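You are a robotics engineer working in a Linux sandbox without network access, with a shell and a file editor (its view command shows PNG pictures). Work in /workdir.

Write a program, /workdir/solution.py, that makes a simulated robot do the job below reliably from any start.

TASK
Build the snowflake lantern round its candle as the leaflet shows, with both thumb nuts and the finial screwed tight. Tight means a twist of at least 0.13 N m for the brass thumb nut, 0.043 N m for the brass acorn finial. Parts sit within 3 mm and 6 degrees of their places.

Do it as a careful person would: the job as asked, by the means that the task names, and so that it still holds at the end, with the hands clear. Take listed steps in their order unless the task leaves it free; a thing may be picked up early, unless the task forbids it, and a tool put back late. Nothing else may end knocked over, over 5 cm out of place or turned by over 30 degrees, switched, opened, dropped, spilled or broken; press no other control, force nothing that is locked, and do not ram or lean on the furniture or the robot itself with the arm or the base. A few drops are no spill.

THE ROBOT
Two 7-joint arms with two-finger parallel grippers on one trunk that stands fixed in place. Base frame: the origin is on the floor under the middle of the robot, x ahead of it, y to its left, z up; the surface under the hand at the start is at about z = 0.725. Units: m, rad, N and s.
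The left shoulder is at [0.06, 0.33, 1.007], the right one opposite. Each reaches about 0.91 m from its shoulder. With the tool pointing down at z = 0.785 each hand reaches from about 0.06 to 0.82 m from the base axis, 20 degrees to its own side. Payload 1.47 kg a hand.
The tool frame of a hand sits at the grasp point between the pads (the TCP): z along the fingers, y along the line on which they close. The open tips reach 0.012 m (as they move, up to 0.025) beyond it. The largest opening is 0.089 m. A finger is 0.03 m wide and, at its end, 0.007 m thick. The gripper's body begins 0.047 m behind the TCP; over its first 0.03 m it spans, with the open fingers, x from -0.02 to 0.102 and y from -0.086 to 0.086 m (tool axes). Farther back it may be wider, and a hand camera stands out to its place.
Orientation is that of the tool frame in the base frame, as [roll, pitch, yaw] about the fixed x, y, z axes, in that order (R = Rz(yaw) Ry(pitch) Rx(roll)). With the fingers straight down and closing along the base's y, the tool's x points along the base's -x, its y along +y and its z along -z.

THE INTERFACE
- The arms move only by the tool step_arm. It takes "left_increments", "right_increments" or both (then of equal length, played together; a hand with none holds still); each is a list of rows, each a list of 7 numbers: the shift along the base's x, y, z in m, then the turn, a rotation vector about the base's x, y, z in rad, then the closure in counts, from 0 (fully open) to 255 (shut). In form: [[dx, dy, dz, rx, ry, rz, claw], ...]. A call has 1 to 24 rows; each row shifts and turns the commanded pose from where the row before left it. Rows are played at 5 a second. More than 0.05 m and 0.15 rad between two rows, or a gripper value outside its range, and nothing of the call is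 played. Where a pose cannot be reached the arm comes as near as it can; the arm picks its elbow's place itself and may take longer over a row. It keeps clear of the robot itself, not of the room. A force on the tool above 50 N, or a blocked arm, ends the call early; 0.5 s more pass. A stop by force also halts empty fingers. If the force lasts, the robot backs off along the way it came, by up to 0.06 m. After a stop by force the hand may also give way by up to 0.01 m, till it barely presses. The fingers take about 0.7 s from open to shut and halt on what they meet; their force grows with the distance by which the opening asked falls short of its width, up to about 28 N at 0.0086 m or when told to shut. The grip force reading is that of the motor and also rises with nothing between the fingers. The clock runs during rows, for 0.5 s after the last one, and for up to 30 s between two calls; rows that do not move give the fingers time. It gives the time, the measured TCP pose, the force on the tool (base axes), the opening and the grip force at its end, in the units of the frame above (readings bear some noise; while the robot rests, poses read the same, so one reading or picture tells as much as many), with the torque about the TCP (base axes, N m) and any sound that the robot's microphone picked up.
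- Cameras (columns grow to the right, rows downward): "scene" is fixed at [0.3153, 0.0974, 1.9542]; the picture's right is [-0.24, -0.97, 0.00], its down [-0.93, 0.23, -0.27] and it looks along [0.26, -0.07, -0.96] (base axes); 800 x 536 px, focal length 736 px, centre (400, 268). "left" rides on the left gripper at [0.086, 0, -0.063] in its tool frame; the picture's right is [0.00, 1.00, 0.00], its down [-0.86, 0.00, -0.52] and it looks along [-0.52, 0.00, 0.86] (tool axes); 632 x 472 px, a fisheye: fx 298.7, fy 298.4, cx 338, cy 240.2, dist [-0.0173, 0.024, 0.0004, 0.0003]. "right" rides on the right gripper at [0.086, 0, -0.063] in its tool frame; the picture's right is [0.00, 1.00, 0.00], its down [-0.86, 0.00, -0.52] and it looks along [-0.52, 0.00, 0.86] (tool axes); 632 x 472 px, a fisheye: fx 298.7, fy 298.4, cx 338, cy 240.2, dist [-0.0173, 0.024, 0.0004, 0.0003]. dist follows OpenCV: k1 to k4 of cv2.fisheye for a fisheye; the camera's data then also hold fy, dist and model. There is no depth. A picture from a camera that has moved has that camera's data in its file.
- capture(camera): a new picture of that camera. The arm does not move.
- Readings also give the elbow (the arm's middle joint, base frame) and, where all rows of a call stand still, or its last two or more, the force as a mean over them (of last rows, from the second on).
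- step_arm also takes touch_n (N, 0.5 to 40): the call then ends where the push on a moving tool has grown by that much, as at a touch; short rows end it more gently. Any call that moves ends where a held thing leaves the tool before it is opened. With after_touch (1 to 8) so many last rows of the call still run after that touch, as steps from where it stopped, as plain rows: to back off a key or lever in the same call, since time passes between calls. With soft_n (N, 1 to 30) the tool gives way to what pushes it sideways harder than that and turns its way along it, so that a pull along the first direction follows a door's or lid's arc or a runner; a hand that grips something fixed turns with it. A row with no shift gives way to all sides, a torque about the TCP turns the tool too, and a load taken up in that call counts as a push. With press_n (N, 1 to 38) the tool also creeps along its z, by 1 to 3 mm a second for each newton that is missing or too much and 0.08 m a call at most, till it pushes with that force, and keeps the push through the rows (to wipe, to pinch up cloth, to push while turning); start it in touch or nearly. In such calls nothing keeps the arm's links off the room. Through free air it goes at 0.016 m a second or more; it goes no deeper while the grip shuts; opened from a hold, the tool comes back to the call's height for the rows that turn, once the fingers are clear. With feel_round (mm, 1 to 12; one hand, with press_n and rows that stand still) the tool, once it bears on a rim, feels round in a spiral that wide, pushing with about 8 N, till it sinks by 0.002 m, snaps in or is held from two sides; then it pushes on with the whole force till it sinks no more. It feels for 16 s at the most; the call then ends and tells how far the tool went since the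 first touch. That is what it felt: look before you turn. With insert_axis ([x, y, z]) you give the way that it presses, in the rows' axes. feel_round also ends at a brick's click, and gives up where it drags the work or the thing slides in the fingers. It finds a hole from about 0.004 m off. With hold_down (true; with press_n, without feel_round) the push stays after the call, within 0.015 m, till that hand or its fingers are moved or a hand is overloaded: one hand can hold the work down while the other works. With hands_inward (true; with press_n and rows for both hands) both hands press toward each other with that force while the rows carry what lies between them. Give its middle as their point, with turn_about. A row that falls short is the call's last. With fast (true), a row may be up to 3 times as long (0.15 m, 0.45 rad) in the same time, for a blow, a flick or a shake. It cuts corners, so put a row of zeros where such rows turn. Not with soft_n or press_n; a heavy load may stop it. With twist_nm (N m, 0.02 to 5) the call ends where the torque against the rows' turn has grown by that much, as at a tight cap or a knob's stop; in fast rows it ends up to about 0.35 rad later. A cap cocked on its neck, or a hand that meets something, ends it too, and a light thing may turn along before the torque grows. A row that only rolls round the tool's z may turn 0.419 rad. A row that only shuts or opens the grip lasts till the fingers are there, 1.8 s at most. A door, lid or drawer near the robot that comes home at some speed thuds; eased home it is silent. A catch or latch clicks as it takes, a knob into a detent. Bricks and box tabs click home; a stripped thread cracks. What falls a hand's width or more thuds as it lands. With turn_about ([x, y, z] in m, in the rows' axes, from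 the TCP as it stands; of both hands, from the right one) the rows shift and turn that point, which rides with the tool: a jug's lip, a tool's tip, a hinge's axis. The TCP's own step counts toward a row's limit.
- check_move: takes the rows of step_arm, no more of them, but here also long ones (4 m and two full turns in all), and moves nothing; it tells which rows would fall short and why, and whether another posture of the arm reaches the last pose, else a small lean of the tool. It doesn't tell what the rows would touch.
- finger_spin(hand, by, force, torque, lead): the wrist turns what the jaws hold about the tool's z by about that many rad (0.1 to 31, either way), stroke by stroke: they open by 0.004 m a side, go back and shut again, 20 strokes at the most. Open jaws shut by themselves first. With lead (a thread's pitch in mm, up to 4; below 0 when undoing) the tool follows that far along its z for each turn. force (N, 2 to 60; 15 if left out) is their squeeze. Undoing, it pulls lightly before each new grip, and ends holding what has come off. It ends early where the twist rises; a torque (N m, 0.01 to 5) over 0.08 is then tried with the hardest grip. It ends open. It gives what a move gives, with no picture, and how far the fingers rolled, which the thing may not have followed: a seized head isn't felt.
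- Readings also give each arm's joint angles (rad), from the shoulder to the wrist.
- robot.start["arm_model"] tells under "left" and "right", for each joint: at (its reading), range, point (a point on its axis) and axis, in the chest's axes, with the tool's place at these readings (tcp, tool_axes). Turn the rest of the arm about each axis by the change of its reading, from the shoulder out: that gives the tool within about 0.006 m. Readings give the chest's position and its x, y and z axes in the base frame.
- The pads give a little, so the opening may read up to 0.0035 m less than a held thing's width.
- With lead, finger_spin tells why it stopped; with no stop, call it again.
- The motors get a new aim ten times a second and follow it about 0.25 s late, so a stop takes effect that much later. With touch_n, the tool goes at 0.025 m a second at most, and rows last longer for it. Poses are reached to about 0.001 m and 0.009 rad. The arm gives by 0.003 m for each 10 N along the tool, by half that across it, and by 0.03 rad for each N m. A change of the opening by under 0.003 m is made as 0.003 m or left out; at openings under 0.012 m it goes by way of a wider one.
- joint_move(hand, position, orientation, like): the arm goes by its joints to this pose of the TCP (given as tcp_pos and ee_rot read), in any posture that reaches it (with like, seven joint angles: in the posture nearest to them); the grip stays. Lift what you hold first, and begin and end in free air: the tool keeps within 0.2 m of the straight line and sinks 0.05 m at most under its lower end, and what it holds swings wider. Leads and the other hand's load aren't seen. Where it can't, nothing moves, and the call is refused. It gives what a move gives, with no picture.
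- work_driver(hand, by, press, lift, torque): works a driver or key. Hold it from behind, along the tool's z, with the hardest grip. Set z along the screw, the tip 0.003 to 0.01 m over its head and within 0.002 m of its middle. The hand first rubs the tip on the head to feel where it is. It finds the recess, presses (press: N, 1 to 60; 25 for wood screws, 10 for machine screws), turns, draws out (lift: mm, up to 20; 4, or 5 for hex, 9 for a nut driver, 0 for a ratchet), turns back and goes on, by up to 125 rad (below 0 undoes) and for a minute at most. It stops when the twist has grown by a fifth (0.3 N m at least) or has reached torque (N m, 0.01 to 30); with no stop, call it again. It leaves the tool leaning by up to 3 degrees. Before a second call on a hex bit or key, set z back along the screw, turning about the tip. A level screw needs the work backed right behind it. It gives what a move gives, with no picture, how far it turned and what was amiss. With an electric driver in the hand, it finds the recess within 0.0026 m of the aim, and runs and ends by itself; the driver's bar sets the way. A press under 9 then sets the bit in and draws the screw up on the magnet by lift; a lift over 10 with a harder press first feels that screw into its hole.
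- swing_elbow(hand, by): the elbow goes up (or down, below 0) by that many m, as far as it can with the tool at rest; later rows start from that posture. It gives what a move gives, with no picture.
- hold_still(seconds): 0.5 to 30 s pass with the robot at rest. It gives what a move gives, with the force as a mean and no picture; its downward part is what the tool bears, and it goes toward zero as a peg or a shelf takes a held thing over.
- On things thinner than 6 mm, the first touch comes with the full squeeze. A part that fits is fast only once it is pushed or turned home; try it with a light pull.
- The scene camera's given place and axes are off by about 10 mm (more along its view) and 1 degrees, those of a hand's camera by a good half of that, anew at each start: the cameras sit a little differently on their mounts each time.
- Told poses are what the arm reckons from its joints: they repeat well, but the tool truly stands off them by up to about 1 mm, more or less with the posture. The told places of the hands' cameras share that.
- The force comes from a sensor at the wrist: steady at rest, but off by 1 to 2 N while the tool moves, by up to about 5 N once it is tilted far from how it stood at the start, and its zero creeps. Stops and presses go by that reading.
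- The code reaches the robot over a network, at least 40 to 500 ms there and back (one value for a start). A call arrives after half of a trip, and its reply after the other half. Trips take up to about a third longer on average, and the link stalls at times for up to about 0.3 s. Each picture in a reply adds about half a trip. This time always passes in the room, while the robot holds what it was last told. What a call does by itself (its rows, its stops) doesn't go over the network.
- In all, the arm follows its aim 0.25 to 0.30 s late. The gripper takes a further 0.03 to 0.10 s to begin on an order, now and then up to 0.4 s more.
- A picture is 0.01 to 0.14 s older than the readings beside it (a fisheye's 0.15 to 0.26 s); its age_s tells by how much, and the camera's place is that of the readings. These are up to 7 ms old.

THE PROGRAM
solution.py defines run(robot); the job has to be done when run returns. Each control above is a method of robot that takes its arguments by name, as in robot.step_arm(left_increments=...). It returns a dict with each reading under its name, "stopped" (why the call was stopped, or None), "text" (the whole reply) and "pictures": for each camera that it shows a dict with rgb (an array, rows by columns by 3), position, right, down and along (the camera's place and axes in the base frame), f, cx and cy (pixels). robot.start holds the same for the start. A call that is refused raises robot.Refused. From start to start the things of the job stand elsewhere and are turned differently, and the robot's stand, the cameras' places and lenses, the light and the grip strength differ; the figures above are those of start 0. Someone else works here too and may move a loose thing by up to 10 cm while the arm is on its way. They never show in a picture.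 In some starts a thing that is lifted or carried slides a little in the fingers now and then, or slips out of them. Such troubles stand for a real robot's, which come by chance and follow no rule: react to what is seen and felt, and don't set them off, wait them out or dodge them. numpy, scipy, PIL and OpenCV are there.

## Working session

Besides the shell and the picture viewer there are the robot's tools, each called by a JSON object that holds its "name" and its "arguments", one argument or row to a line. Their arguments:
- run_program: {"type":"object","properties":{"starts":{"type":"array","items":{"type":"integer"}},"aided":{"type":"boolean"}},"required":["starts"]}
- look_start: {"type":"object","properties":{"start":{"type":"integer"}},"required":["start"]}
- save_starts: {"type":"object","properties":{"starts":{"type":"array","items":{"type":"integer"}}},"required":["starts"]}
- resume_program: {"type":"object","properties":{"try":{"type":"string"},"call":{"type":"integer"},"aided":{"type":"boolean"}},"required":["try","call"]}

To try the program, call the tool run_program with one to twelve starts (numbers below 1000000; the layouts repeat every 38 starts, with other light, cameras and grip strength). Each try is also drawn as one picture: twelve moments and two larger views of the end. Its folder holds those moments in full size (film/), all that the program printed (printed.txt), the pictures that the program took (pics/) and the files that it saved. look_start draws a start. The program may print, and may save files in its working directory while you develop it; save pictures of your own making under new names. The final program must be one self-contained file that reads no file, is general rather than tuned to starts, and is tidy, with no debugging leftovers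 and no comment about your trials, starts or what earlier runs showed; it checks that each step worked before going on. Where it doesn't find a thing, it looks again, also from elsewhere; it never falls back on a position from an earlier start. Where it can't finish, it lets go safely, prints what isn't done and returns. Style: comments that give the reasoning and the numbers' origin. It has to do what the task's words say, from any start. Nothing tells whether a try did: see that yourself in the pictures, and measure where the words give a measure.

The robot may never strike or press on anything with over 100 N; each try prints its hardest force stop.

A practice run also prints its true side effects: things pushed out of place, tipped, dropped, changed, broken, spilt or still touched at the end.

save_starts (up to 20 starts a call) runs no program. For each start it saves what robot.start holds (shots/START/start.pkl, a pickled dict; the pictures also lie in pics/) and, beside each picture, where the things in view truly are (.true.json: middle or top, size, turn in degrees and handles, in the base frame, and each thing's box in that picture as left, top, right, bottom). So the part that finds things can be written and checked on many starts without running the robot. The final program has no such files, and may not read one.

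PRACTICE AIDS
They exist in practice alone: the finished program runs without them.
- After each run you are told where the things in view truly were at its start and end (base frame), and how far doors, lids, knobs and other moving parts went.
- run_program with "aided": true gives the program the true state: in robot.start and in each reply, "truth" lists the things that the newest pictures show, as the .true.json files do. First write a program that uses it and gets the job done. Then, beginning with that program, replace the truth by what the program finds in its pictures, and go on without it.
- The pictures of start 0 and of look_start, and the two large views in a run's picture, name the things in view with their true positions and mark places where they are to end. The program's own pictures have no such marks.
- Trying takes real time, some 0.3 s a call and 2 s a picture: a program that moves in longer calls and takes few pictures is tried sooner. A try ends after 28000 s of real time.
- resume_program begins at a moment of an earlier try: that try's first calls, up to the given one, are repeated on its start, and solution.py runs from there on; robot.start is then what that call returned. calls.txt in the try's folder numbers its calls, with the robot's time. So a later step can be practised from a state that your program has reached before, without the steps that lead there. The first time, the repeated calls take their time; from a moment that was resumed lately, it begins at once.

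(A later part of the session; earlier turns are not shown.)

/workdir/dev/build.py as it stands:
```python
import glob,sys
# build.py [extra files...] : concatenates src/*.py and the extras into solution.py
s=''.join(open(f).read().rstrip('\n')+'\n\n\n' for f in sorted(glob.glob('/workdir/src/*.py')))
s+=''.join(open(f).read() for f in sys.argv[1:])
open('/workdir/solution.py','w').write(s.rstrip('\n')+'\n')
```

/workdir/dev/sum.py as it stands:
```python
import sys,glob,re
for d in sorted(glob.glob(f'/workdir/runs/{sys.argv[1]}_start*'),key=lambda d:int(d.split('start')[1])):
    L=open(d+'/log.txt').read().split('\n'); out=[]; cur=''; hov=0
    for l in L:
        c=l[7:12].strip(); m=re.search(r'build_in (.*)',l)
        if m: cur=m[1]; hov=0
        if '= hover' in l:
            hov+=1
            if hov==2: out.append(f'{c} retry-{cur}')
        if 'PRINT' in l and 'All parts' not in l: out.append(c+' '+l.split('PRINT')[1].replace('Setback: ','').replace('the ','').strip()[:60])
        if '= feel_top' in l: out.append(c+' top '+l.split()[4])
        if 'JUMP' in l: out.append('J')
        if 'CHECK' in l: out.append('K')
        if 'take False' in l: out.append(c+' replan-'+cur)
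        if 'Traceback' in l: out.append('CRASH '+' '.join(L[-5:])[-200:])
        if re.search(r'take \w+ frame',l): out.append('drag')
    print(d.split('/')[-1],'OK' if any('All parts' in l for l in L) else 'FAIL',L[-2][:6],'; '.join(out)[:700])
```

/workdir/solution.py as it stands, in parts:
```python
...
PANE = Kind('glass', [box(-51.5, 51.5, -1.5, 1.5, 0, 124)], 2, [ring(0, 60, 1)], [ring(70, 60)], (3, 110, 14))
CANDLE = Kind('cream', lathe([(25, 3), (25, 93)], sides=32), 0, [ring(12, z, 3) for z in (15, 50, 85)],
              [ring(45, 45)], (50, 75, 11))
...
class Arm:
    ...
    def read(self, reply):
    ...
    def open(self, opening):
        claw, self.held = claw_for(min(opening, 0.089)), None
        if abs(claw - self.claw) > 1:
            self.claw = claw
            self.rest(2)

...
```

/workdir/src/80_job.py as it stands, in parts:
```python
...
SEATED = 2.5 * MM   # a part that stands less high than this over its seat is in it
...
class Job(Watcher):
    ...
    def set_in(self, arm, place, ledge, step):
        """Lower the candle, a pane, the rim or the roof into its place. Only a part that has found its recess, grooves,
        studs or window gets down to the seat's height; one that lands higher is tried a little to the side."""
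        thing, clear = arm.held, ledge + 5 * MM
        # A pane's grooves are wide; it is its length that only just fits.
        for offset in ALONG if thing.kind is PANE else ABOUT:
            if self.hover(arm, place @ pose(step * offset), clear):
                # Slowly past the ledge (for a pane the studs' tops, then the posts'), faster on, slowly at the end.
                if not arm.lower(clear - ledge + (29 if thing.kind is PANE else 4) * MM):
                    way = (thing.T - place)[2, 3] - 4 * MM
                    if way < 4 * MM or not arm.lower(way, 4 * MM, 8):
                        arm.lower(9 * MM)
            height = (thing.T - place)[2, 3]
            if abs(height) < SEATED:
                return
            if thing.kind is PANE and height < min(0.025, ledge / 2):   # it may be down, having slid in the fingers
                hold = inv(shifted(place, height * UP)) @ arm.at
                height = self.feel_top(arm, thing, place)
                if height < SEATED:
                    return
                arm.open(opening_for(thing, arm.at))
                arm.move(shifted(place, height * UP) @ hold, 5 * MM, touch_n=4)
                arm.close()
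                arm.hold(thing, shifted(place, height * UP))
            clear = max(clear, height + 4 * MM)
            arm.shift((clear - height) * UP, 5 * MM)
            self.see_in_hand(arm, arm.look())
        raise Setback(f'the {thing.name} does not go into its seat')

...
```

```bash
cd /workdir && cat src/20_parts.py && cat dev/trace.py | head -80
```

```text
# ---------------------------------------------------------------- the hand's shape

def finger_reach(opening):
    """How far the tips stand beyond the TCP: they swing on 54 mm links (found by touching the table)."""
    return np.sqrt(0.05415 ** 2 - (opening / 2 - 0.00937) ** 2) - 0.02845


def both_fingers(opening, *solids):
    """Solids given from the inner edge of a finger's tip, placed on both fingers."""
    return [(s + [0, opening / 2, finger_reach(opening)]) * [1, side, 1] for side in (1, -1) for s in solids]


@lru_cache
def finger_tips(opening):
    """Pad, plate and rib of the fingers, as the hand's camera sees them."""
    return Shape(both_fingers(opening, box(-14.4, 13.4, 0, 1.2, -37, -2.53), box(-16, 16.1, 1.2, 7.02, -38, -3.55),
                              box(-8.1, 8.2, 7.02, 13.93, -38, -12.68)), spacing=1.5 * MM)


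@lru_cache
def hand_cover(opening):
    """What the fingers and their links hide from the camera, with a margin."""
    return Shape(both_fingers(opening, box(-17, 17, -1, 9, -30, 0), box(-17, 17, -1, 15, -62, -20),
                              box(-22, 22, 2, 45, -85, -45)), spacing=1.)


def skin(solids, spacing=14 * MM):
    """Points all over the boxes that bound some solids."""
    points = []
    for solid in solids:
        low, high = solid.min((0, 1)), solid.max((0, 1))
        axes = [np.linspace(a, b, 1 + int(np.ceil((b - a) / spacing))) for a, b in zip(low, high)]
        grid = np.stack(np.meshgrid(*axes), -1).reshape(-1, 3)
        points.append(grid[((grid == low) | (grid == high)).any(1)])
    return np.concatenate(points)


@lru_cache
def hand_skin(opening):
    """The whole hand, measured in pictures of the other hand: fingers, links, body, camera, stalk, cable box."""
    wide = 53 + 33 * opening / 0.089
    return skin(both_fingers(opening, box(-15.5, 15.5, 0, 7.3, -12, 0), box(-15.5, 15.5, 0, 14.5, -38, -12),
                             box(-16, 16, 0, 30, -58, -38))
                + [box(-16, 16, -wide, wide, -80, -36 - 20 * opening / 0.089), box(-25, 35, -53, 53, -120, -47),
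                   box(-40, 40, -50, 50, -200, -120), box(75, 110, -16, 16, -100, -63),
                   box(35, 80, -6, 6, -125, -90), box(-57, -25, -20, 20, -120, -80)])


# ---------------------------------------------------------------- the parts
# All sizes were measured in the hands' pictures and by touch. A part's origin is the middle of its foot.

TABLE = 0.725


def ring(radius, z, n=8):
    return np.array([radius * heading(a) + z * UP for a in np.arange(n) * 2 * np.pi / n]) * MM


class Kind:
    """turns: how often the outline repeats round z (0: it is round). core: points that lie in it however it is
    turned. halo: points that lie beside it. hold: the width between the fingers, the height at which they take it
    and how far their tips go past that. extra: solids that are in the way, but not of its colour."""

    def __init__(self, colour, solids, turns, core, halo, hold=(0, 0, 0), spacing=3, extra=()):
        self.colour, self.shape, self.turns = colour, Shape(solids, spacing * MM), turns
        self.core, self.halo = np.vstack(core), np.vstack(halo)
        self.width, self.held_at, self.depth = np.array(hold) * MM
        self.blocks = np.array([(s.min((0, 1)), s.max((0, 1))) for s in [*solids, *extra]])
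        self.skin, self.height = skin([*solids, *extra]), self.shape.points[:, 2].max()
        self.radius = np.linalg.norm(self.shape.points[:, :2], axis=1).max()


BASE_TOP, SEAT_FLOOR, POST_TOP, STUD_TOP = 20 * MM, 13 * MM, 146 * MM, 170 * MM
POST_AT = 56 * MM    # posts, studs, the rim's holes and the panes' grooves lie this far from the middle, each way
BAR_AT = 55.4 * MM   # and the middles of the rim's bars this far
SLOTS, SLOT_FLOOR = np.array([-72, -24, 24, 72]) * MM, 6 * MM   # along the holder's y
ROOF_PLUG, ROOF_STUD = 8.1 * MM, 72 * MM
THREAD = 6 * MM      # a nut or the finial drops over its stud till this much is left to be screwed

STUDS = [box(53, 59, 53, 59, 146, 170), box(-59, -53, -59, -53, 146, 170)]
FRAME = Kind('red', [box(-74, 74, -74, 74, 2.3, 20)]
             + fourfold(box(47.2, 65, 47.2, 65, 20, 146), box(58, 65.3, -47, 47, 20, 29.2)),
             4, [ring(0, 20, 1), ring(25, 20, 4), ring(60, 20)], [ring(125, 0)], (18, 125, 15), 4, STUDS)
RIM = Kind('red', fourfold(box(40, 70.8, -70.8, 70.8, .4, 12)), 4, [ring(63, 11)], [ring(20, 0, 4), ring(118, 0, 4)],
           (31, 6.5, 5))
CAGE = Kind('red', FRAME.shape.solids + [solid + POST_TOP * UP for solid in RIM.shape.solids], 4,
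            [ring(63, 157)], [ring(135, 0)], spacing=4, extra=STUDS)   # the frame once the rim is on it
HOLDER = Kind('wood', [box(-65.6, 65.6, -99.5, 99.5, 3, 28)], 2, [ring(0, 28, 1), ring(55, 28)], [ring(135, 0)])
PANE = Kind('glass', [box(-51.5, 51.5, -1.5, 1.5, 0, 124)], 2, [ring(0, 60, 1)], [ring(70, 60)], (3, 110, 14))
CANDLE = Kind('cream', lathe([(25, 3), (25, 93)], sides=32), 0, [ring(12, z, 3) for z in (15, 50, 85)],
              [ring(45, 45)], (50, 75, 11))
ROOF = Kind('green', lathe([(38.8, 0), (38.8, 8.1), (46.1, 8.1), (46.1, 11.9), (18, 38), (18, 58.4), (14.4, 61.4)],
                           sides=4), 4, [ring(32, 18), ring(10, 48, 4)], [ring(85, 5)], (36, 49, 9), 2,
            extra=[box(-3, 3, -3, 3, 61, 72)])
NUT = Kind('brass', lathe([(10.35, 0), (10.35, 14.2)]), 0, [ring(6, 7, 5)], [ring(24, 7)], (20.8, 8.7, 6), 1.5)
FINIAL = Kind('brass', lathe([(9.8, 0), (9.8, 13), (7.5, 13), (11.5, 19.1), (11, 26.5), (1, 38.3)]), 0,
              [ring(6, 11, 5)], [ring(30, 11)], (22.9, 22, 10), 1.5)


def on_leaflet(*places):
    """Points given by how far right of the sheet's middle and how far up it they are; it leans back by 26 degrees."""
    return [np.array([(-96.5 + .438 * up, -right, .9 * up) for right, up in places]) * MM]


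# The leaflet is only an obstacle. It is known by its red drawings and by the blank paper between them.
LEAFLET = Kind('red', [np.array([box(-96.5 + .487 * z, 96.5 - .2 * z, -210, 210, z, z)[0] for z in (low, low + 10)])
                       for low in range(0, 270, 10)], 1,
               on_leaflet((-148, 207), (-48, 207), (47, 207), (145, 205), (-146, 118), (-48, 118), (-95, 28),
                          (73, 50), (133, 50), (103, 19), (103, 82)),
               on_leaflet((-170, 50), (-30, 50), (35, 50), (175, 50), (145, 145), (-98, 150), (0, 150), (-98, 230),
                          (0, 230), (97, 230), (103, 50)), spacing=20)


class Thing:
    """A thing and its pose. What stands in the holder or sits in the lantern has that as its base, and goes with it."""

    def __init__(self, name, kind, T, base=None):
        self.name, self.kind = name, kind
        self.lost = base is None   # until it has been seen, its pose means nothing
        self.fell, self.failed_grips, self.rolled = False, [], 0.   # rolled: how far it has been screwed
        self.put(T, base)

    def put(self, T, base=None):
        self.base, self.local = base, T if base is None else inv(base.T) @ T

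    @property
    def T(self):
        return self.local if self.base is None else self.base.T @ self.local

    @property
    def middle(self):
        return apply(self.T, self.kind.height / 2 * UP)

    @property
    def lies(self):
        return not self.kind.turns and tilt_of(self.T) > 1

    @property
    def inverted(self):
        """A nut's ends look alike, but only one of them takes the thread. Which is up is a guess till it is tried."""
        return self.kind is NUT and self.T[2, 2] < 0 and not self.lies

    @property
    def askew(self):
        """After a fall the rim or the roof may lean on something, or lie on top of it."""
        return self.kind in (RIM, ROOF) and (self.T[2, 2] < .9995 or self.T[2, 3] > TABLE + 2 * MM)

    def distance(self, points):
        """From each point to the boxes that bound the thing."""
        local, blocks = apply(inv(self.T), points)[:, None], self.kind.blocks
        return np.linalg.norm(np.maximum(np.maximum(blocks[:, 0] - local, local - blocks[:, 1]), 0), axis=2).min(1)


# ======== DEV TRACE
import pickle, traceback, time, builtins
LOG=open('log.txt','w',buffering=1); NOW=[0.,0]; DEPTH=[0]; TRUTH=[None]; NLOOK=[0]
def log(*a): builtins.print(f'{NOW[0]:6.1f} c{NOW[1]:<4d}'+' '*DEPTH[0],*a,file=LOG)
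def print(*a): log('PRINT',*a)
def fmt(x):
    if isinstance(x,Thing): return x.name
    if isinstance(x,Arm): return x.side
    if isinstance(x,np.ndarray):
        if x.shape==(4,4): return '<%.4f %.4f %.4f y%.1f t%.1f>'%(*x[:3,3],np.degrees(yaw_of(x)),np.degrees(tilt_of(x)))
        return str(np.round(x,4)) if x.size<8 else 'arr'
    if isinstance(x,(float,np.floating)): return '%.4f'%x
    if isinstance(x,(tuple,list)): return '('+','.join(map(fmt,x))+')' if len(x)<7 else f'[{len(x)}]'
    if isinstance(x,(View,Kind)): return '_'
    return str(x)[:60]
def traced(cls,name,after=None,before=True):
    f=getattr(cls,name)
    def g(self,*a,**k):
        if before: log(name,*map(fmt,a),*[f'{x}={fmt(v)}' for x,v in k.items()])
        DEPTH[0]+=1; t=time.process_time()
        try: r=f(self,*a,**k)
        finally: DEPTH[0]-=1
        t=time.process_time()-t
        if after: log('=',name,fmt(r),after(self,*a,**k),'cpu %.0f'%t if t>3 else '')
        return r
    setattr(cls,name,g)
def true_of(thing):
    if not TRUTH[0]: return ''
    key={'other nut':'nut','frame':'lantern','holder':'holder'}.get(thing.name,thing.name)
    best=None
    for t in TRUTH[0]:
        p=t.get('centre')
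        if p is None: continue
        d=np.linalg.norm((np.array(p)-thing.middle)[:2])
        if thing.name.split()[-1] in t['name'] and (best is None or d<best[0]): best=(d,t,p)
    if best is None: return 'notruth'
    d,t,p=best
    return ' ttilt %s '%t.get('tilt')+'err '+str(np.round((thing.middle-p)*1e3,1).tolist())+' yaw %.1f'%(np.degrees(wrap(yaw_of(thing.T)-np.radians(t.get('yaw',0)),np.pi/2)))
def _look(self):
    r=self.robot.capture(camera=self.side); pic=r['pictures'][self.side]; TRUTH[0]=r.get('truth')
    s=dict(tag=str(NOW[1]),h=self.side,pic={k:(cv2.imencode('.png',v)[1] if k=='rgb' else v) for k,v in pic.items()},at=self.at.copy(),op=self.opening,joints=self.joints.copy(),truth=r.get('truth'),mount=self.mount.copy(),balance=self.balance.copy(),
           things=[(t.name,t.T.copy(),t.base and t.base.name,t.lost,t is self.held) for t in JOB[0].things])
    with open('shots.pkl','ab') as f: pickle.dump(s,f)
    log('look',NLOOK[0],self.side,fmt(self.at)); NLOOK[0]+=1
    return View(pic,self)
Arm.look=_look
JOB=[None]
class Spy:
    def __init__(s,r): s.r=r; s.start=r.start; s.Refused=r.Refused
    def __getattr__(s,n):
        f=getattr(s.r,n)
        def g(**k):
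            NOW[1]+=1
            r=f(**k)
            if 'time_s' in r: NOW[0]=r['time_s']
            if n=='finger_spin': log('SPIN',k,{x:v for x,v in r.items() if not x.startswith(('left','right','chest','text','pic','truth'))},r[k['hand']+'_tcp_pos'],r[k['hand']+'_wrist_torque'],r[k['hand']+'_joint angles'])
            elif n=='check_move':
                if any('fall short' in x for x in r): log('CHECK',r['text'][:300].replace('\n',' | '))
            elif n=='step_arm' and (r['stopped'] or 'feel_round' in k or 'sound' in str(r.keys())):
                h='left' if 'left_increments' in k else 'right'
                log('STOP',str(r['stopped'])[8:70],r[h+'_tcp_pos'],r[h+'_ft_force'],r[h+'_wrist_torque'],{x:v for x,v in r.items() if not x.startswith(('left','right','chest','text','pic','truth','stopped','time'))})
            elif n=='joint_move': log('JUMP',k['like'],'->',r[k['hand']+'_joint angles'],r['stopped'],r[k['hand']+'_tcp_pos'],k['position'])
            elif n not in('step_arm','capture'): log(n,k)
            return r
        return g
for n in 'survey inspect learn_cameras drag_frame build_in put_down let_go set_in set_on_stud screw park draw_back put_back wind_up'.split():
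    if hasattr(Job,n): traced(Job,n)
traced(Job,'take',lambda s,arm,t,g:'op %.4f'%arm.opening)
traced(Job,'feel_top',lambda *a:'')
traced(Job,'bring',lambda s,arm:'')
traced(Job,'hover',lambda s,arm,*a:fmt(arm.at),False)
traced(Job,'see',lambda s,arm,t,*a:t.name+' '+fmt(t.T)+true_of(t),False)
traced(Job,'enter',lambda s,t,*a:t.name+' '+fmt(t.T)+true_of(t),False)
traced(Job,'see_in_hand',lambda s,arm,v:'grasp '+str(np.round(arm.grasp[:3,3]*1e3,1).tolist())+' tilt %.1f '%np.degrees(tilt_of(arm.held.T))+true_of(arm.held),False)
traced(Arm,'lower',lambda a,*x,**k:fmt(x)+fmt(a.at)+str(a.force)+(' foot %.4f'%a.held.T[2,3] if a.held else ''),False)
traced(Arm,'weigh',lambda a:'',False)
_run=run
_init=Job.__init__
```

```bash
cd /workdir && python - <<'E'
p='src/80_job.py'; s=open(p).read()
s=s.replace("""            if abs(height) < SEATED:
                return
            if thing.kind is PANE and height""","""            if abs(height) < (ledge / 2 if thing.kind is CANDLE else SEATED):   # half way into its cup is enough
                return
            if thing.kind is PANE and height""")
open(p,'w').write(s)
E
python dev/build.py dev/trace.py && wc -l solution.py
```

```text
2181 solution.py
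```

{"name": "run_program", "arguments": {
  "starts": [157,158,159,160,161,162,163,164,165,166,167,168],
  "aided": true
}}

```text
start 157: the program ran to its end; ended at 1266 s after 471 calls; force stops 0; side effects: none; picture: runs/047_start157/film.png
truly, at the start (base frame, m): red lantern frame middle [0.4, -0.135, 0.81], turned 15.0 degrees; cream church candle middle [0.588, -0.139, 0.772], turned 9.0 degrees; snowflake pane middle [0.582, 0.098, 0.793], turned -83.0 degrees; snowflake pane middle [0.629, 0.104, 0.793], turned -83.0 degrees; snowflake pane middle [0.673, 0.109, 0.793], turned -83.0 degrees; snowflake pane middle [0.72, 0.115, 0.793], turned -83.0 degrees; red top rim middle [0.639, -0.37, 0.731], turned 11.0 degrees; green lantern roof middle [0.806, 0.345, 0.761], turned 90.0 degrees; brass thumb nut middle [0.648, -0.007, 0.732], turned 149.0 degrees; brass thumb nut middle [0.563, -0.075, 0.732], turned -125.0 degrees; brass acorn finial middle [0.701, 0.312, 0.737], turned -62.0 degrees; pane holder middle [0.651, 0.106, 0.739], turned -83.0 degrees
truly, at the end (base frame, m): red lantern frame middle [0.399, -0.134, 0.81], turned 14.0 degrees; snowflake pane middle [0.413, -0.189, 0.807], turned -166.0 degrees; red top rim middle [0.398, -0.135, 0.877], turned 15.0 degrees; green lantern roof middle [0.398, -0.135, 0.911], turned 15.0 degrees; brass thumb nut middle [0.359, -0.203, 0.89], turned 53.0 degrees; brass thumb nut middle [0.439, -0.066, 0.89], turned 0.0 degrees; brass acorn finial middle [0.398, -0.135, 0.955], turned -133.0 degrees

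start 158: the program ran to its end; ended at 1217 s after 498 calls; force stops 0; side effects: none; picture: runs/047_start158/film.png
truly, at the start (base frame, m): red lantern frame middle [0.519, -0.013, 0.81], turned 56.0 degrees; cream church candle middle [0.671, -0.053, 0.772], turned 57.0 degrees; snowflake pane middle [0.566, 0.24, 0.793], turned -97.0 degrees; snowflake pane middle [0.614, 0.234, 0.793], turned -97.0 degrees; snowflake pane middle [0.657, 0.229, 0.793], turned -97.0 degrees; snowflake pane middle [0.705, 0.224, 0.793], turned -97.0 degrees; red top rim middle [0.742, -0.338, 0.731], turned 154.0 degrees; green lantern roof middle [0.797, 0.416, 0.761], turned -105.0 degrees; brass thumb nut middle [0.459, -0.186, 0.732], turned 160.0 degrees; brass thumb nut middle [0.705, -0.134, 0.732], turned 112.0 degrees; brass acorn finial middle [0.581, 0.354, 0.737], turned -172.0 degrees
truly, at the end (base frame, m): red lantern frame middle [0.517, -0.012, 0.81], turned 56.0 degrees; cream church candle middle [0.517, -0.011, 0.785], turned -178.0 degrees; snowflake pane middle [0.471, 0.019, 0.807], turned 56.0 degrees; snowflake pane middle [0.549, 0.035, 0.807], turned -34.0 degrees; snowflake pane middle [0.563, -0.043, 0.807], turned 56.0 degrees; snowflake pane middle [0.485, -0.058, 0.807], turned -34.0 degrees; red top rim middle [0.516, -0.012, 0.877], turned 55.0 degrees; green lantern roof middle [0.516, -0.011, 0.911], turned -34.0 degrees; brass thumb nut middle [0.532, -0.09, 0.89], turned 158.0 degrees; brass thumb nut middle [0.502, 0.066, 0.89], turned -50.0 degrees; brass acorn finial middle [0.516, -0.011, 0.955], turned -167.0 degrees

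start 159: the program ran to its end; ended at 1285 s after 473 calls; force stops 0; side effects: none; picture: runs/047_start159/film.png
truly, at the start (base frame, m): red lantern frame middle [0.619, 0.042, 0.81], turned 79.0 degrees; cream church candle middle [0.525, -0.104, 0.772], turned -3.0 degrees; snowflake pane middle [0.512, 0.218, 0.793], turned -89.0 degrees; snowflake pane middle [0.56, 0.219, 0.793], turned -89.0 degrees; snowflake pane middle [0.604, 0.22, 0.793], turned -89.0 degrees; snowflake pane middle [0.652, 0.221, 0.793], turned -89.0 degrees; red top rim middle [0.616, -0.298, 0.731], turned 16.0 degrees; green lantern roof middle [0.555, 0.404, 0.761], turned 93.0 degrees; brass thumb nut middle [0.485, 0.092, 0.732], turned 22.0 degrees; brass thumb nut middle [0.618, -0.079, 0.732], turned -74.0 degrees; brass acorn finial middle [0.74, 0.402, 0.737], turned 154.0 degrees; pane holder middle [0.582, 0.219, 0.739], turned -89.0 degrees; snowflake lantern leaflet middle [0.843, 0.024, 0.858], turned -85.0 degrees
truly, at the end (base frame, m): red lantern frame middle [0.619, 0.042, 0.81], turned 78.0 degrees; snowflake pane middle [0.608, -0.013, 0.807], turned -12.0 degrees; snowflake pane middle [0.565, 0.053, 0.807], turned 78.0 degrees; red top rim middle [0.62, 0.041, 0.877], turned -102.0 degrees; green lantern roof middle [0.619, 0.041, 0.911], turned 169.0 degrees; brass thumb nut middle [0.663, -0.024, 0.89], turned -129.0 degrees; brass thumb nut middle [0.575, 0.108, 0.89], turned 87.0 degrees; brass acorn finial middle [0.619, 0.041, 0.955], turned -70.0 degrees

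start 160: the program ran to its end; ended at 1461 s after 561 calls; force stops 0; side effects: none; picture: runs/047_start160/film.png
truly, at the start (base frame, m): red lantern frame middle [0.611, 0.05, 0.81], turned -167.0 degrees; cream church candle middle [0.459, -0.251, 0.772], turned 168.0 degrees; snowflake pane middle [0.588, 0.275, 0.793], turned -95.0 degrees; snowflake pane middle [0.635, 0.271, 0.793], turned -95.0 degrees; snowflake pane middle [0.679, 0.267, 0.793], turned -95.0 degrees; snowflake pane middle [0.727, 0.263, 0.793], turned -95.0 degrees; red top rim middle [0.655, -0.356, 0.731], turned -46.0 degrees; green lantern roof middle [0.548, 0.444, 0.761], turned -55.0 degrees; brass thumb nut middle [0.438, -0.122, 0.732], turned -157.0 degrees; brass thumb nut middle [0.688, -0.209, 0.732], turned -33.0 degrees; brass acorn finial middle [0.817, 0.338, 0.737], turned -99.0 degrees
truly, at the end (base frame, m): red lantern frame middle [0.61, 0.062, 0.81], turned -171.0 degrees; snowflake pane middle [0.555, 0.053, 0.807], turned -81.0 degrees; snowflake pane middle [0.602, 0.117, 0.807], turned 9.0 degrees; red top rim middle [0.61, 0.062, 0.877], turned -170.0 degrees; green lantern roof middle [0.61, 0.062, 0.911], turned -79.0 degrees; brass thumb nut middle [0.657, 0.126, 0.89], turned 76.0 degrees; brass thumb nut middle [0.564, -0.003, 0.89], turned 124.0 degrees; brass acorn finial middle [0.61, 0.062, 0.955], turned -75.0 degrees

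start 161: the program ran to its end; ended at 1183 s after 450 calls; force stops 0; side effects: none; picture: runs/047_start161/film.png
truly, at the start (base frame, m): red lantern frame middle [0.597, -0.019, 0.81], turned -108.0 degrees; cream church candle middle [0.759, -0.008, 0.772], turned 36.0 degrees; snowflake pane middle [0.557, 0.176, 0.793], turned -97.0 degrees; snowflake pane middle [0.605, 0.17, 0.793], turned -97.0 degrees; snowflake pane middle [0.648, 0.165, 0.793], turned -97.0 degrees; snowflake pane middle [0.696, 0.159, 0.793], turned -97.0 degrees; red top rim middle [0.726, -0.305, 0.731], turned 103.0 degrees; green lantern roof middle [0.711, 0.455, 0.761], turned 164.0 degrees; brass thumb nut middle [0.69, -0.147, 0.732], turned -49.0 degrees; brass thumb nut middle [0.771, 0.134, 0.732], turned 178.0 degrees; brass acorn finial middle [0.616, 0.304, 0.737], turned 138.0 degrees
truly, at the end (base frame, m): red lantern frame middle [0.596, -0.018, 0.81], turned -108.0 degrees; cream church candle middle [0.597, -0.018, 0.785], turned -31.0 degrees; snowflake pane middle [0.65, -0.035, 0.807], turned -108.0 degrees; snowflake pane middle [0.579, -0.072, 0.807], turned -18.0 degrees; snowflake pane middle [0.614, 0.034, 0.807], turned -17.0 degrees; snowflake pane middle [0.543, -0.001, 0.807], turned -108.0 degrees; red top rim middle [0.596, -0.018, 0.877], turned 72.0 degrees; green lantern roof middle [0.595, -0.018, 0.911], turned -108.0 degrees; brass thumb nut middle [0.56, 0.052, 0.89], turned -61.0 degrees; brass thumb nut middle [0.632, -0.089, 0.89], turned -132.0 degrees; brass acorn finial middle [0.595, -0.018, 0.955], turned -139.0 degrees

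start 162: the program ran to its end; ended at 1160 s after 445 calls; force stops 0; side effects: none; picture: runs/047_start162/film.png
truly, at the start (base frame, m): red lantern frame middle [0.525, -0.114, 0.81], turned -93.0 degrees; cream church candle middle [0.661, -0.191, 0.772], turned -179.0 degrees; snowflake pane middle [0.522, 0.132, 0.793], turned -90.0 degrees; snowflake pane middle [0.57, 0.132, 0.793], turned -90.0 degrees; snowflake pane middle [0.614, 0.132, 0.793], turned -90.0 degrees; snowflake pane middle [0.662, 0.132, 0.793], turned -90.0 degrees; red top rim middle [0.597, -0.395, 0.731], turned 47.0 degrees; green lantern roof middle [0.779, 0.286, 0.761], turned -29.0 degrees; brass thumb nut middle [0.444, 0.079, 0.732], turned 39.0 degrees; brass thumb nut middle [0.57, -0.264, 0.732], turned -142.0 degrees; brass acorn finial middle [0.747, 0.18, 0.737], turned -27.0 degrees; pane holder middle [0.592, 0.132, 0.739], turned -90.0 degrees
truly, at the end (base frame, m): red lantern frame middle [0.525, -0.115, 0.81], turned -93.0 degrees; cream church candle middle [0.525, -0.115, 0.785], turned 135.0 degrees; snowflake pane middle [0.523, -0.17, 0.807], turned 177.0 degrees; snowflake pane middle [0.581, -0.117, 0.807], turned -93.0 degrees; snowflake pane middle [0.528, -0.059, 0.807], turned 177.0 degrees; snowflake pane middle [0.469, -0.113, 0.807], turned 87.0 degrees; red top rim middle [0.525, -0.115, 0.877], turned 87.0 degrees; green lantern roof middle [0.525, -0.115, 0.911], turned 87.0 degrees; brass thumb nut middle [0.472, -0.056, 0.89], turned -91.0 degrees; brass thumb nut middle [0.578, -0.173, 0.89], turned -83.0 degrees; brass acorn finial middle [0.525, -0.115, 0.955], turned -87.0 degrees

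start 163: the program ran to its end; ended at 1202 s after 484 calls; force stops 0; side effects: none; picture: runs/047_start163/film.png
truly, at the start (base frame, m): red lantern frame middle [0.475, -0.024, 0.81], turned -111.0 degrees; cream church candle middle [0.667, 0.092, 0.772], turned -34.0 degrees; snowflake pane middle [0.542, 0.232, 0.793], turned -87.0 degrees; snowflake pane middle [0.589, 0.234, 0.793], turned -87.0 degrees; snowflake pane middle [0.633, 0.237, 0.793], turned -87.0 degrees; snowflake pane middle [0.681, 0.239, 0.793], turned -87.0 degrees; red top rim middle [0.734, -0.295, 0.731], turned 108.0 degrees; green lantern roof middle [0.704, 0.452, 0.761], turned 38.0 degrees; brass thumb nut middle [0.624, -0.162, 0.732], turned -79.0 degrees; brass thumb nut middle [0.735, -0.063, 0.732], turned -55.0 degrees; brass acorn finial middle [0.558, 0.367, 0.737], turned -135.0 degrees; pane holder middle [0.611, 0.235, 0.739], turned -87.0 degrees
truly, at the end (base frame, m): red lantern frame middle [0.475, -0.024, 0.81], turned -110.0 degrees; cream church candle middle [0.475, -0.025, 0.785], turned 148.0 degrees; snowflake pane middle [0.423, -0.004, 0.807], turned -110.0 degrees; snowflake pane middle [0.495, 0.029, 0.807], turned -20.0 degrees; snowflake pane middle [0.457, -0.076, 0.807], turned 159.0 degrees; snowflake pane middle [0.528, -0.043, 0.807], turned -110.0 degrees; red top rim middle [0.476, -0.024, 0.877], turned -110.0 degrees; green lantern roof middle [0.477, -0.024, 0.911], turned -20.0 degrees; brass thumb nut middle [0.442, 0.048, 0.89], turned 177.0 degrees; brass thumb nut middle [0.508, -0.096, 0.89], turned 9.0 degrees; brass acorn finial middle [0.477, -0.024, 0.955], turned -35.0 degrees

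start 164: the program ran to its end; ended at 784 s after 527 calls; force stops 0; side effects: none; picture: runs/047_start164/film.png
truly, at the start (base frame, m): red lantern frame middle [0.566, -0.135, 0.81], turned 70.0 degrees; cream church candle middle [0.614, 0.023, 0.772], turned 4.0 degrees; snowflake pane middle [0.568, 0.131, 0.793], turned -90.0 degrees; snowflake pane middle [0.616, 0.131, 0.793], turned -90.0 degrees; snowflake pane middle [0.659, 0.131, 0.793], turned -90.0 degrees; snowflake pane middle [0.707, 0.13, 0.793], turned -90.0 degrees; red top rim middle [0.51, -0.413, 0.731], turned -163.0 degrees; green lantern roof middle [0.597, 0.28, 0.761], turned 173.0 degrees; brass thumb nut middle [0.632, -0.333, 0.732], turned 98.0 degrees; brass thumb nut middle [0.845, -0.348, 0.732], turned -126.0 degrees; brass acorn finial middle [0.4, 0.136, 0.737], turned -12.0 degrees
truly, at the end (base frame, m): red lantern frame middle [0.566, -0.135, 0.81], turned 70.0 degrees; cream church candle middle [0.566, -0.134, 0.785], turned -109.0 degrees; snowflake pane middle [0.568, 0.13, 0.793], turned -90.0 degrees; snowflake pane middle [0.616, 0.13, 0.793], turned -90.0 degrees; snowflake pane middle [0.713, 0.131, 0.803], turned 90.0 degrees; snowflake pane middle [0.513, -0.115, 0.807], turned 70.0 degrees; red top rim middle [0.51, -0.413, 0.731], turned -163.0 degrees; green lantern roof middle [0.597, 0.28, 0.761], turned 173.0 degrees; brass thumb nut middle [0.632, -0.333, 0.732], turned 98.0 degrees; brass thumb nut middle [0.845, -0.348, 0.732], turned -126.0 degrees; brass acorn finial middle [0.4, 0.136, 0.737], turned -12.0 degrees

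start 165: the program ran to its end; ended at 1144 s after 460 calls; force stops 0; side effects: none; picture: runs/047_start165/film.png
truly, at the start (base frame, m): red lantern frame middle [0.6, 0.052, 0.81], turned -83.0 degrees; cream church candle middle [0.7, -0.148, 0.772], turned -176.0 degrees; snowflake pane middle [0.573, 0.259, 0.793], turned -105.0 degrees; snowflake pane middle [0.62, 0.247, 0.793], turned -105.0 degrees; snowflake pane middle [0.662, 0.235, 0.793], turned -105.0 degrees; snowflake pane middle [0.708, 0.223, 0.793], turned -105.0 degrees; red top rim middle [0.693, -0.33, 0.731], turned 33.0 degrees; green lantern roof middle [0.837, 0.348, 0.761], turned 90.0 degrees; brass thumb nut middle [0.704, -0.076, 0.732], turned -151.0 degrees; brass thumb nut middle [0.744, -0.034, 0.732], turned -5.0 degrees; brass acorn finial middle [0.715, 0.387, 0.737], turned 42.0 degrees
truly, at the end (base frame, m): red lantern frame middle [0.6, 0.053, 0.81], turned -83.0 degrees; snowflake pane middle [0.544, 0.047, 0.807], turned -83.0 degrees; snowflake pane middle [0.592, 0.109, 0.807], turned 7.0 degrees; red top rim middle [0.599, 0.054, 0.877], turned 97.0 degrees; green lantern roof middle [0.599, 0.055, 0.911], turned 7.0 degrees; brass thumb nut middle [0.537, 0.102, 0.89], turned 67.0 degrees; brass thumb nut middle [0.662, 0.005, 0.89], turned -47.0 degrees; brass acorn finial middle [0.599, 0.055, 0.955], turned 85.0 degrees

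start 166: the program ran to its end; ended at 1364 s after 480 calls; force stops 0; side effects: none; picture: runs/047_start166/film.png
truly, at the start (base frame, m): red lantern frame middle [0.496, 0.005, 0.81], turned -169.0 degrees; cream church candle middle [0.736, 0.039, 0.772], turned -29.0 degrees; snowflake pane middle [0.572, 0.227, 0.793], turned -91.0 degrees; snowflake pane middle [0.62, 0.226, 0.793], turned -91.0 degrees; snowflake pane middle [0.663, 0.225, 0.793], turned -91.0 degrees; snowflake pane middle [0.711, 0.223, 0.793], turned -91.0 degrees; red top rim middle [0.563, -0.313, 0.731], turned -155.0 degrees; green lantern roof middle [0.434, 0.374, 0.761], turned 146.0 degrees; brass thumb nut middle [0.657, -0.183, 0.732], turned 55.0 degrees; brass thumb nut middle [0.636, 0.112, 0.732], turned 3.0 degrees; brass acorn finial middle [0.571, 0.341, 0.737], turned 130.0 degrees
truly, at the end (base frame, m): red lantern frame middle [0.495, 0.006, 0.81], turned -169.0 degrees; cream church candle middle [0.496, 0.006, 0.785], turned -110.0 degrees; snowflake pane middle [0.485, 0.061, 0.807], turned 11.0 degrees; snowflake pane middle [0.44, -0.004, 0.807], turned -79.0 degrees; snowflake pane middle [0.55, 0.017, 0.807], turned -79.0 degrees; snowflake pane middle [0.505, -0.049, 0.807], turned 10.0 degrees; red top rim middle [0.495, 0.006, 0.877], turned -169.0 degrees; green lantern roof middle [0.495, 0.006, 0.911], turned -79.0 degrees; brass thumb nut middle [0.54, 0.071, 0.89], turned -103.0 degrees; brass thumb nut middle [0.451, -0.059, 0.89], turned -177.0 degrees; brass acorn finial middle [0.495, 0.006, 0.955], turned 18.0 degrees

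start 167: the program ran to its end; ended at 1188 s after 493 calls; force stops 0; side effects: none; picture: runs/047_start167/film.png
truly, at the start (base frame, m): red lantern frame middle [0.561, -0.144, 0.81], turned -102.0 degrees; cream church candle middle [0.419, -0.29, 0.772], turned -32.0 degrees; snowflake pane middle [0.529, 0.049, 0.793], turned -95.0 degrees; snowflake pane middle [0.577, 0.046, 0.793], turned -95.0 degrees; snowflake pane middle [0.621, 0.042, 0.793], turned -95.0 degrees; snowflake pane middle [0.669, 0.039, 0.793], turned -95.0 degrees; red top rim middle [0.545, -0.447, 0.731], turned -92.0 degrees; green lantern roof middle [0.83, 0.162, 0.761], turned -128.0 degrees; brass thumb nut middle [0.705, -0.249, 0.732], turned -104.0 degrees; brass thumb nut middle [0.521, -0.292, 0.732], turned -38.0 degrees; brass acorn finial middle [0.583, 0.247, 0.737], turned 84.0 degrees; pane holder middle [0.599, 0.044, 0.739], turned -95.0 degrees
truly, at the end (base frame, m): red lantern frame middle [0.561, -0.144, 0.81], turned -102.0 degrees; cream church candle middle [0.561, -0.144, 0.785], turned -23.0 degrees; snowflake pane middle [0.507, -0.133, 0.807], turned -102.0 degrees; red top rim middle [0.561, -0.145, 0.877], turned -102.0 degrees; green lantern roof middle [0.561, -0.145, 0.911], turned 167.0 degrees; brass thumb nut middle [0.604, -0.211, 0.89], turned 3.0 degrees; brass thumb nut middle [0.518, -0.078, 0.89], turned 92.0 degrees; brass acorn finial middle [0.561, -0.145, 0.955], turned -110.0 degrees

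start 168: the program ran to its end; ended at 1323 s after 525 calls; force stops 0; side effects: none; picture: runs/047_start168/film.png
truly, at the start (base frame, m): red lantern frame middle [0.62, -0.006, 0.81], turned -98.0 degrees; cream church candle middle [0.764, -0.187, 0.772], turned 49.0 degrees; snowflake pane middle [0.565, 0.2, 0.793], turned -99.0 degrees; snowflake pane middle [0.613, 0.192, 0.793], turned -99.0 degrees; snowflake pane middle [0.656, 0.186, 0.793], turned -99.0 degrees; snowflake pane middle [0.703, 0.178, 0.793], turned -99.0 degrees; red top rim middle [0.596, -0.322, 0.731], turned -19.0 degrees; green lantern roof middle [0.639, 0.355, 0.761], turned 172.0 degrees; brass thumb nut middle [0.403, -0.027, 0.732], turned -107.0 degrees; brass thumb nut middle [0.646, -0.189, 0.732], turned 21.0 degrees; brass acorn finial middle [0.765, 0.021, 0.737], turned -139.0 degrees
truly, at the end (base frame, m): red lantern frame middle [0.532, -0.004, 0.81], turned -96.0 degrees; red top rim middle [0.531, -0.004, 0.877], turned 84.0 degrees; green lantern roof middle [0.531, -0.004, 0.911], turned -5.0 degrees; brass thumb nut middle [0.582, -0.065, 0.89], turned 42.0 degrees; brass thumb nut middle [0.482, 0.058, 0.89], turned 26.0 degrees; brass acorn finial middle [0.531, -0.004, 0.955], turned -84.0 degrees
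```

```bash
cd /workdir && python dev/sum.py 047 && awk '$2 ~ /^c/ {n=substr($2,2)+0; if (n>=120) print}' runs/047_start164/log.txt | grep -v "park\|   look\|STOP in" | cut -c1-170 | head -90
```

```text
047_start157 OK 1265.8 J; c167 retry-pane
047_start158 OK 1216.6 c78 replan-candle; c81 replan-candle; c139 retry-pane; c172 retry-pane; c272 retry-rim
047_start159 OK 1284.5 c152 retry-pane; c221 retry-pane; c255 retry-rim
047_start160 OK 1460.7 c129 retry-pane; c177 retry-pane; c239 retry-pane; c259 top -0.0007; c361 frame is not where it was
047_start161 OK 1182.8 
047_start162 OK 1160.1 c322 replan-roof
047_start163 OK 1201.5 c100 retry-candle; c137 retry-pane; c148 top -0.0008; c236 retry-pane; c253 top -0.0007; c388 replan-roof; c391 replan-roof
047_start164 FAIL  784.0 c133 top -0.0006; c158 retry-pane; c246 pane does not go into its seat; c247 pane could not be brought over its seat; c247 pane could not be brought over its seat; c247 pane could not be brought over its seat; c247 pane could not be brought over its seat; c247 pane could not be brought over its seat; c247 pane could not be brought over its seat; c247 pane could not be brought over its seat; c247 pane could not be brought over its seat; c247 pane could not be brought over its seat; c247 pane could not be brought over its seat; c247 pane could not be brought over its seat; c256 retry-pane; c527 Not built in: pane, pane, pane, rim, nut, other nut, roof, f
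047_start165 OK 1144.4 
047_start166 OK 1364.0 c181 top -0.0012; c217 top -0.0013; c389 replan-roof
047_start167 OK 1187.5 c95 replan-candle; c98 replan-candle; c157 retry-pane; c416 no free way for right arm
047_start168 OK 1323.2 drag; c152 retry-pane; c232 retry-pane; J
 217.7 c122    = hover True <0.5123 -0.1156 1.0205 y69.6 t0.5> 
 226.4 c124    = lower False (0.0340)<0.5130 -0.1154 0.9851 y69.7 t0.5>[-0.1 -0.5 -1.4] foot 0.8644 
 234.0 c126    = lower False (0.1154,0.0040,8)<0.5128 -0.1158 0.8706 y69.7 t0.2>[-0.3 -0.4  2.1] foot 0.7499 
 235.4 c127    = lower True (0.0090)<0.5128 -0.1157 0.8706 y69.6 t0.3>[-0.2 -0.4  0.6] foot 0.7499 
 235.4 c127    feel_top left pane <0.5129 -0.1163 0.7450 y69.6 t0.0>
 235.4 c127     let_go left [0.     0.     0.0433]
 246.1 c132     = lower True (0.0234)<0.5134 -0.1155 0.8934 y69.7 t0.3>[-0.1 -0.3  0.9] 
 247.4 c133    = feel_top -0.0006  
 248.9 c134  build_in pane
 248.9 c134   take left pane <0.6616 0.1296 0.8519 y89.6 t11.5>
 254.3 c138    = see 0.0025 holder <0.6374 0.1300 0.7250 y89.9 t0.0> ttilt 0 err [0.4, -1.0, 0.0] yaw -0.1 
 256.0 c140    = see 0.0005 holder <0.6372 0.1303 0.7250 y89.9 t0.0> ttilt 0 err [0.2, -0.7, 0.0] yaw -0.1 
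 264.1 c145   = take True op 0.0029 
 264.1 c145   bring left
 269.4 c148    = see_in_hand None grasp [-21.7, -0.0, 118.3] tilt 0.1  ttilt 4 err [-4.2, 1.1, 13.8] yaw -0.3 
 269.4 c148    = see 0.0006 frame <0.5657 -0.1356 0.7250 y69.5 t0.0> ttilt 0 err [-0.3, -0.6, -12.0] yaw -0.5 
 269.4 c148   = bring <0.0560 -0.0000 0.0200 y-90.0 t0.0>  
 269.4 c148   set_in left <0.5853 -0.0831 0.7450 y-20.5 t0.0> 0.1500 0.0010
 276.7 c154    = hover True <0.5831 -0.0824 1.0198 y-20.3 t11.6> 
 281.8 c155    = lower True (0.0340)<0.5831 -0.0828 1.0018 y-20.3 t11.7>[0.1 0.1 0. ] foot 0.8816 
 283.5 c157    = see_in_hand None grasp [-21.7, -0.0, 118.3] tilt 0.1  ttilt 4 err [-4.8, 1.0, 13.6] yaw -0.3 
 284.9 c158    = hover True <0.5837 -0.0827 1.0204 y-20.8 t11.5> 
 290.1 c159    = lower True (0.0340)<0.5843 -0.0833 1.0016 y-20.8 t11.6>[-0.2  0.1  0.1] foot 0.8814 
 291.8 c161    = see_in_hand None grasp [-21.7, -0.0, 118.3] tilt 0.1  ttilt 4 err [-4.8, 1.3, 13.4] yaw 0.2 
 297.7 c166    = hover True <0.5824 -0.0819 1.0200 y-20.8 t11.5> 
 302.8 c167    = lower True (0.0340)<0.5822 -0.0824 1.0016 y-20.3 t11.7>[ 0.  -0.2  0.2] foot 0.8814 
 304.5 c169    = see_in_hand None grasp [-21.7, -0.0, 118.3] tilt 0.1  ttilt 4 err [-4.7, 1.4, 13.6] yaw -0.3 
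 309.2 c173    = hover True <0.5838 -0.0827 1.0202 y-20.2 t12.0> 
 314.1 c174    = lower True (0.0340)<0.5840 -0.0831 1.0013 y-20.2 t12.1>[-0.4 -0.1 -0.2] foot 0.8811 
 315.9 c176    = see_in_hand None grasp [-21.7, -0.0, 118.3] tilt 0.4  ttilt 4 err [-4.2, 0.9, 13.0] yaw -0.2 
 318.4 c178    = hover True <0.5811 -0.0817 1.0205 y-20.8 t11.5> 
 323.6 c179    = lower True (0.0340)<0.5806 -0.0819 1.0015 y-20.8 t11.6>[-0.3  0.1  0. ] foot 0.8813 
 325.3 c181    = see_in_hand None grasp [-21.7, -0.0, 118.3] tilt 0.2  ttilt 4 err [-4.1, 0.9, 13.8] yaw 0.2 
 332.4 c187    = hover True <0.5856 -0.0830 1.0202 y-20.2 t12.0> 
 337.7 c188    = lower True (0.0340)<0.5849 -0.0829 1.0013 y-20.2 t12.3>[-0.8  0.   0.4] foot 0.8811 
 339.4 c190    = see_in_hand None grasp [-21.7, -0.0, 118.3] tilt 0.2  ttilt 4 err [-4.7, 1.3, 13.4] yaw -0.2 
 346.5 c196    = hover True <0.5804 -0.0813 1.0194 y-20.7 t11.6> 
 351.7 c197    = lower True (0.0340)<0.5799 -0.0811 1.0013 y-20.6 t11.8>[-0.4 -0.2  0.1] foot 0.8811 
 353.4 c199    = see_in_hand None grasp [-21.7, -0.0, 118.3] tilt 0.4  ttilt 4 err [-4.1, 1.8, 12.7] yaw 0.2 
 360.6 c205    = hover True <0.5866 -0.0842 1.0199 y-20.3 t11.3> 
 365.6 c206    = lower True (0.0340)<0.5868 -0.0839 1.0020 y-20.3 t11.4>[-0.2  0.1  0. ] foot 0.8818 
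 367.4 c208    = see_in_hand None grasp [-21.7, -0.0, 118.3] tilt 0.4  ttilt 3 err [-4.8, 0.9, 13.4] yaw -0.2 
 370.0 c210    = hover True <0.5799 -0.0805 1.0196 y-20.2 t11.3> 
 375.1 c211    = lower True (0.0340)<0.5795 -0.0806 1.0017 y-20.2 t11.4>[-0.2 -0.1  0.4] foot 0.8815 
 376.8 c213    = see_in_hand None grasp [-21.7, -0.0, 118.3] tilt 0.4  ttilt 3 err [-4.8, 1.8, 13.3] yaw -0.2 
 384.1 c219    = hover True <0.5879 -0.0850 1.0199 y-20.3 t11.4> 
 389.1 c220    = lower True (0.0340)<0.5876 -0.0848 1.0021 y-20.3 t11.5>[-0.7  0.1  0.1] foot 0.8819 
 390.8 c222    = see_in_hand None grasp [-21.7, -0.0, 118.3] tilt 0.3  ttilt 3 err [-4.7, 1.1, 13.7] yaw -0.2 
 394.8 c225    = hover True <0.5782 -0.0797 1.0200 y-20.1 t11.7> 
 400.1 c226    = lower True (0.0340)<0.5781 -0.0800 1.0012 y-20.1 t11.8>[-0.3 -0.1  0.3] foot 0.8810 
 401.8 c228    = see_in_hand None grasp [-21.7, -0.0, 118.3] tilt 0.4  ttilt 4 err [-4.3, 0.8, 13.1] yaw -0.2 
 409.1 c234    = hover True <0.5888 -0.0857 1.0199 y-20.3 t11.3> 
 413.8 c235    = lower True (0.0340)<0.5894 -0.0860 1.0023 y-20.3 t11.3>[-0.3  0.  -0.1] foot 0.8821 
 415.6 c237    = see_in_hand None grasp [-21.7, -0.0, 118.3] tilt 0.5  ttilt 3 err [-4.4, 0.9, 13.1] yaw -0.2 
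 422.9 c243    = hover True <0.5775 -0.0799 1.0204 y-20.7 t11.9> 
 428.2 c244    = lower True (0.0340)<0.5775 -0.0801 1.0009 y-20.7 t12.0>[-0.3  0.   0.3] foot 0.8807 
 429.9 c246    = see_in_hand None grasp [-21.7, -0.0, 118.3] tilt 0.2  ttilt 4 err [-4.3, 1.5, 12.9] yaw 0.3 
 429.9 c246  PRINT Setback: the pane does not go into its seat
 429.9 c246  draw_back
 431.7 c247  build_in pane
 431.7 c247   bring left
 431.7 c247  PRINT Setback: the pane could not be brought over its seat
 431.7 c247  draw_back
 431.7 c247  build_in pane
 431.7 c247   bring left
 431.7 c247  PRINT Setback: the pane could not be brought over its seat
 431.7 c247  draw_back
 431.7 c247  build_in pane
 431.7 c247   bring left
 431.7 c247  PRINT Setback: the pane could not be brought over its seat
 431.7 c247  draw_back
 431.7 c247  build_in pane
 431.7 c247   bring left
 431.7 c247  PRINT Setback: the pane could not be brought over its seat
 431.7 c247  draw_back
 431.7 c247  build_in pane
 431.7 c247   bring left
 431.7 c247  PRINT Setback: the pane could not be brought over its seat
 431.7 c247  draw_back
 431.7 c247  build_in pane
 431.7 c247   bring left
 431.7 c247  PRINT Setback: the pane could not be brought over its seat
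 431.7 c247  draw_back
 431.7 c247  build_in pane
 431.7 c247   bring left
 431.7 c247  PRINT Setback: the pane could not be brought over its seat
 431.7 c247  draw_back
 431.7 c247  build_in pane
 431.7 c247   bring left
 431.7 c247  PRINT Setback: the pane could not be brought over its seat
```

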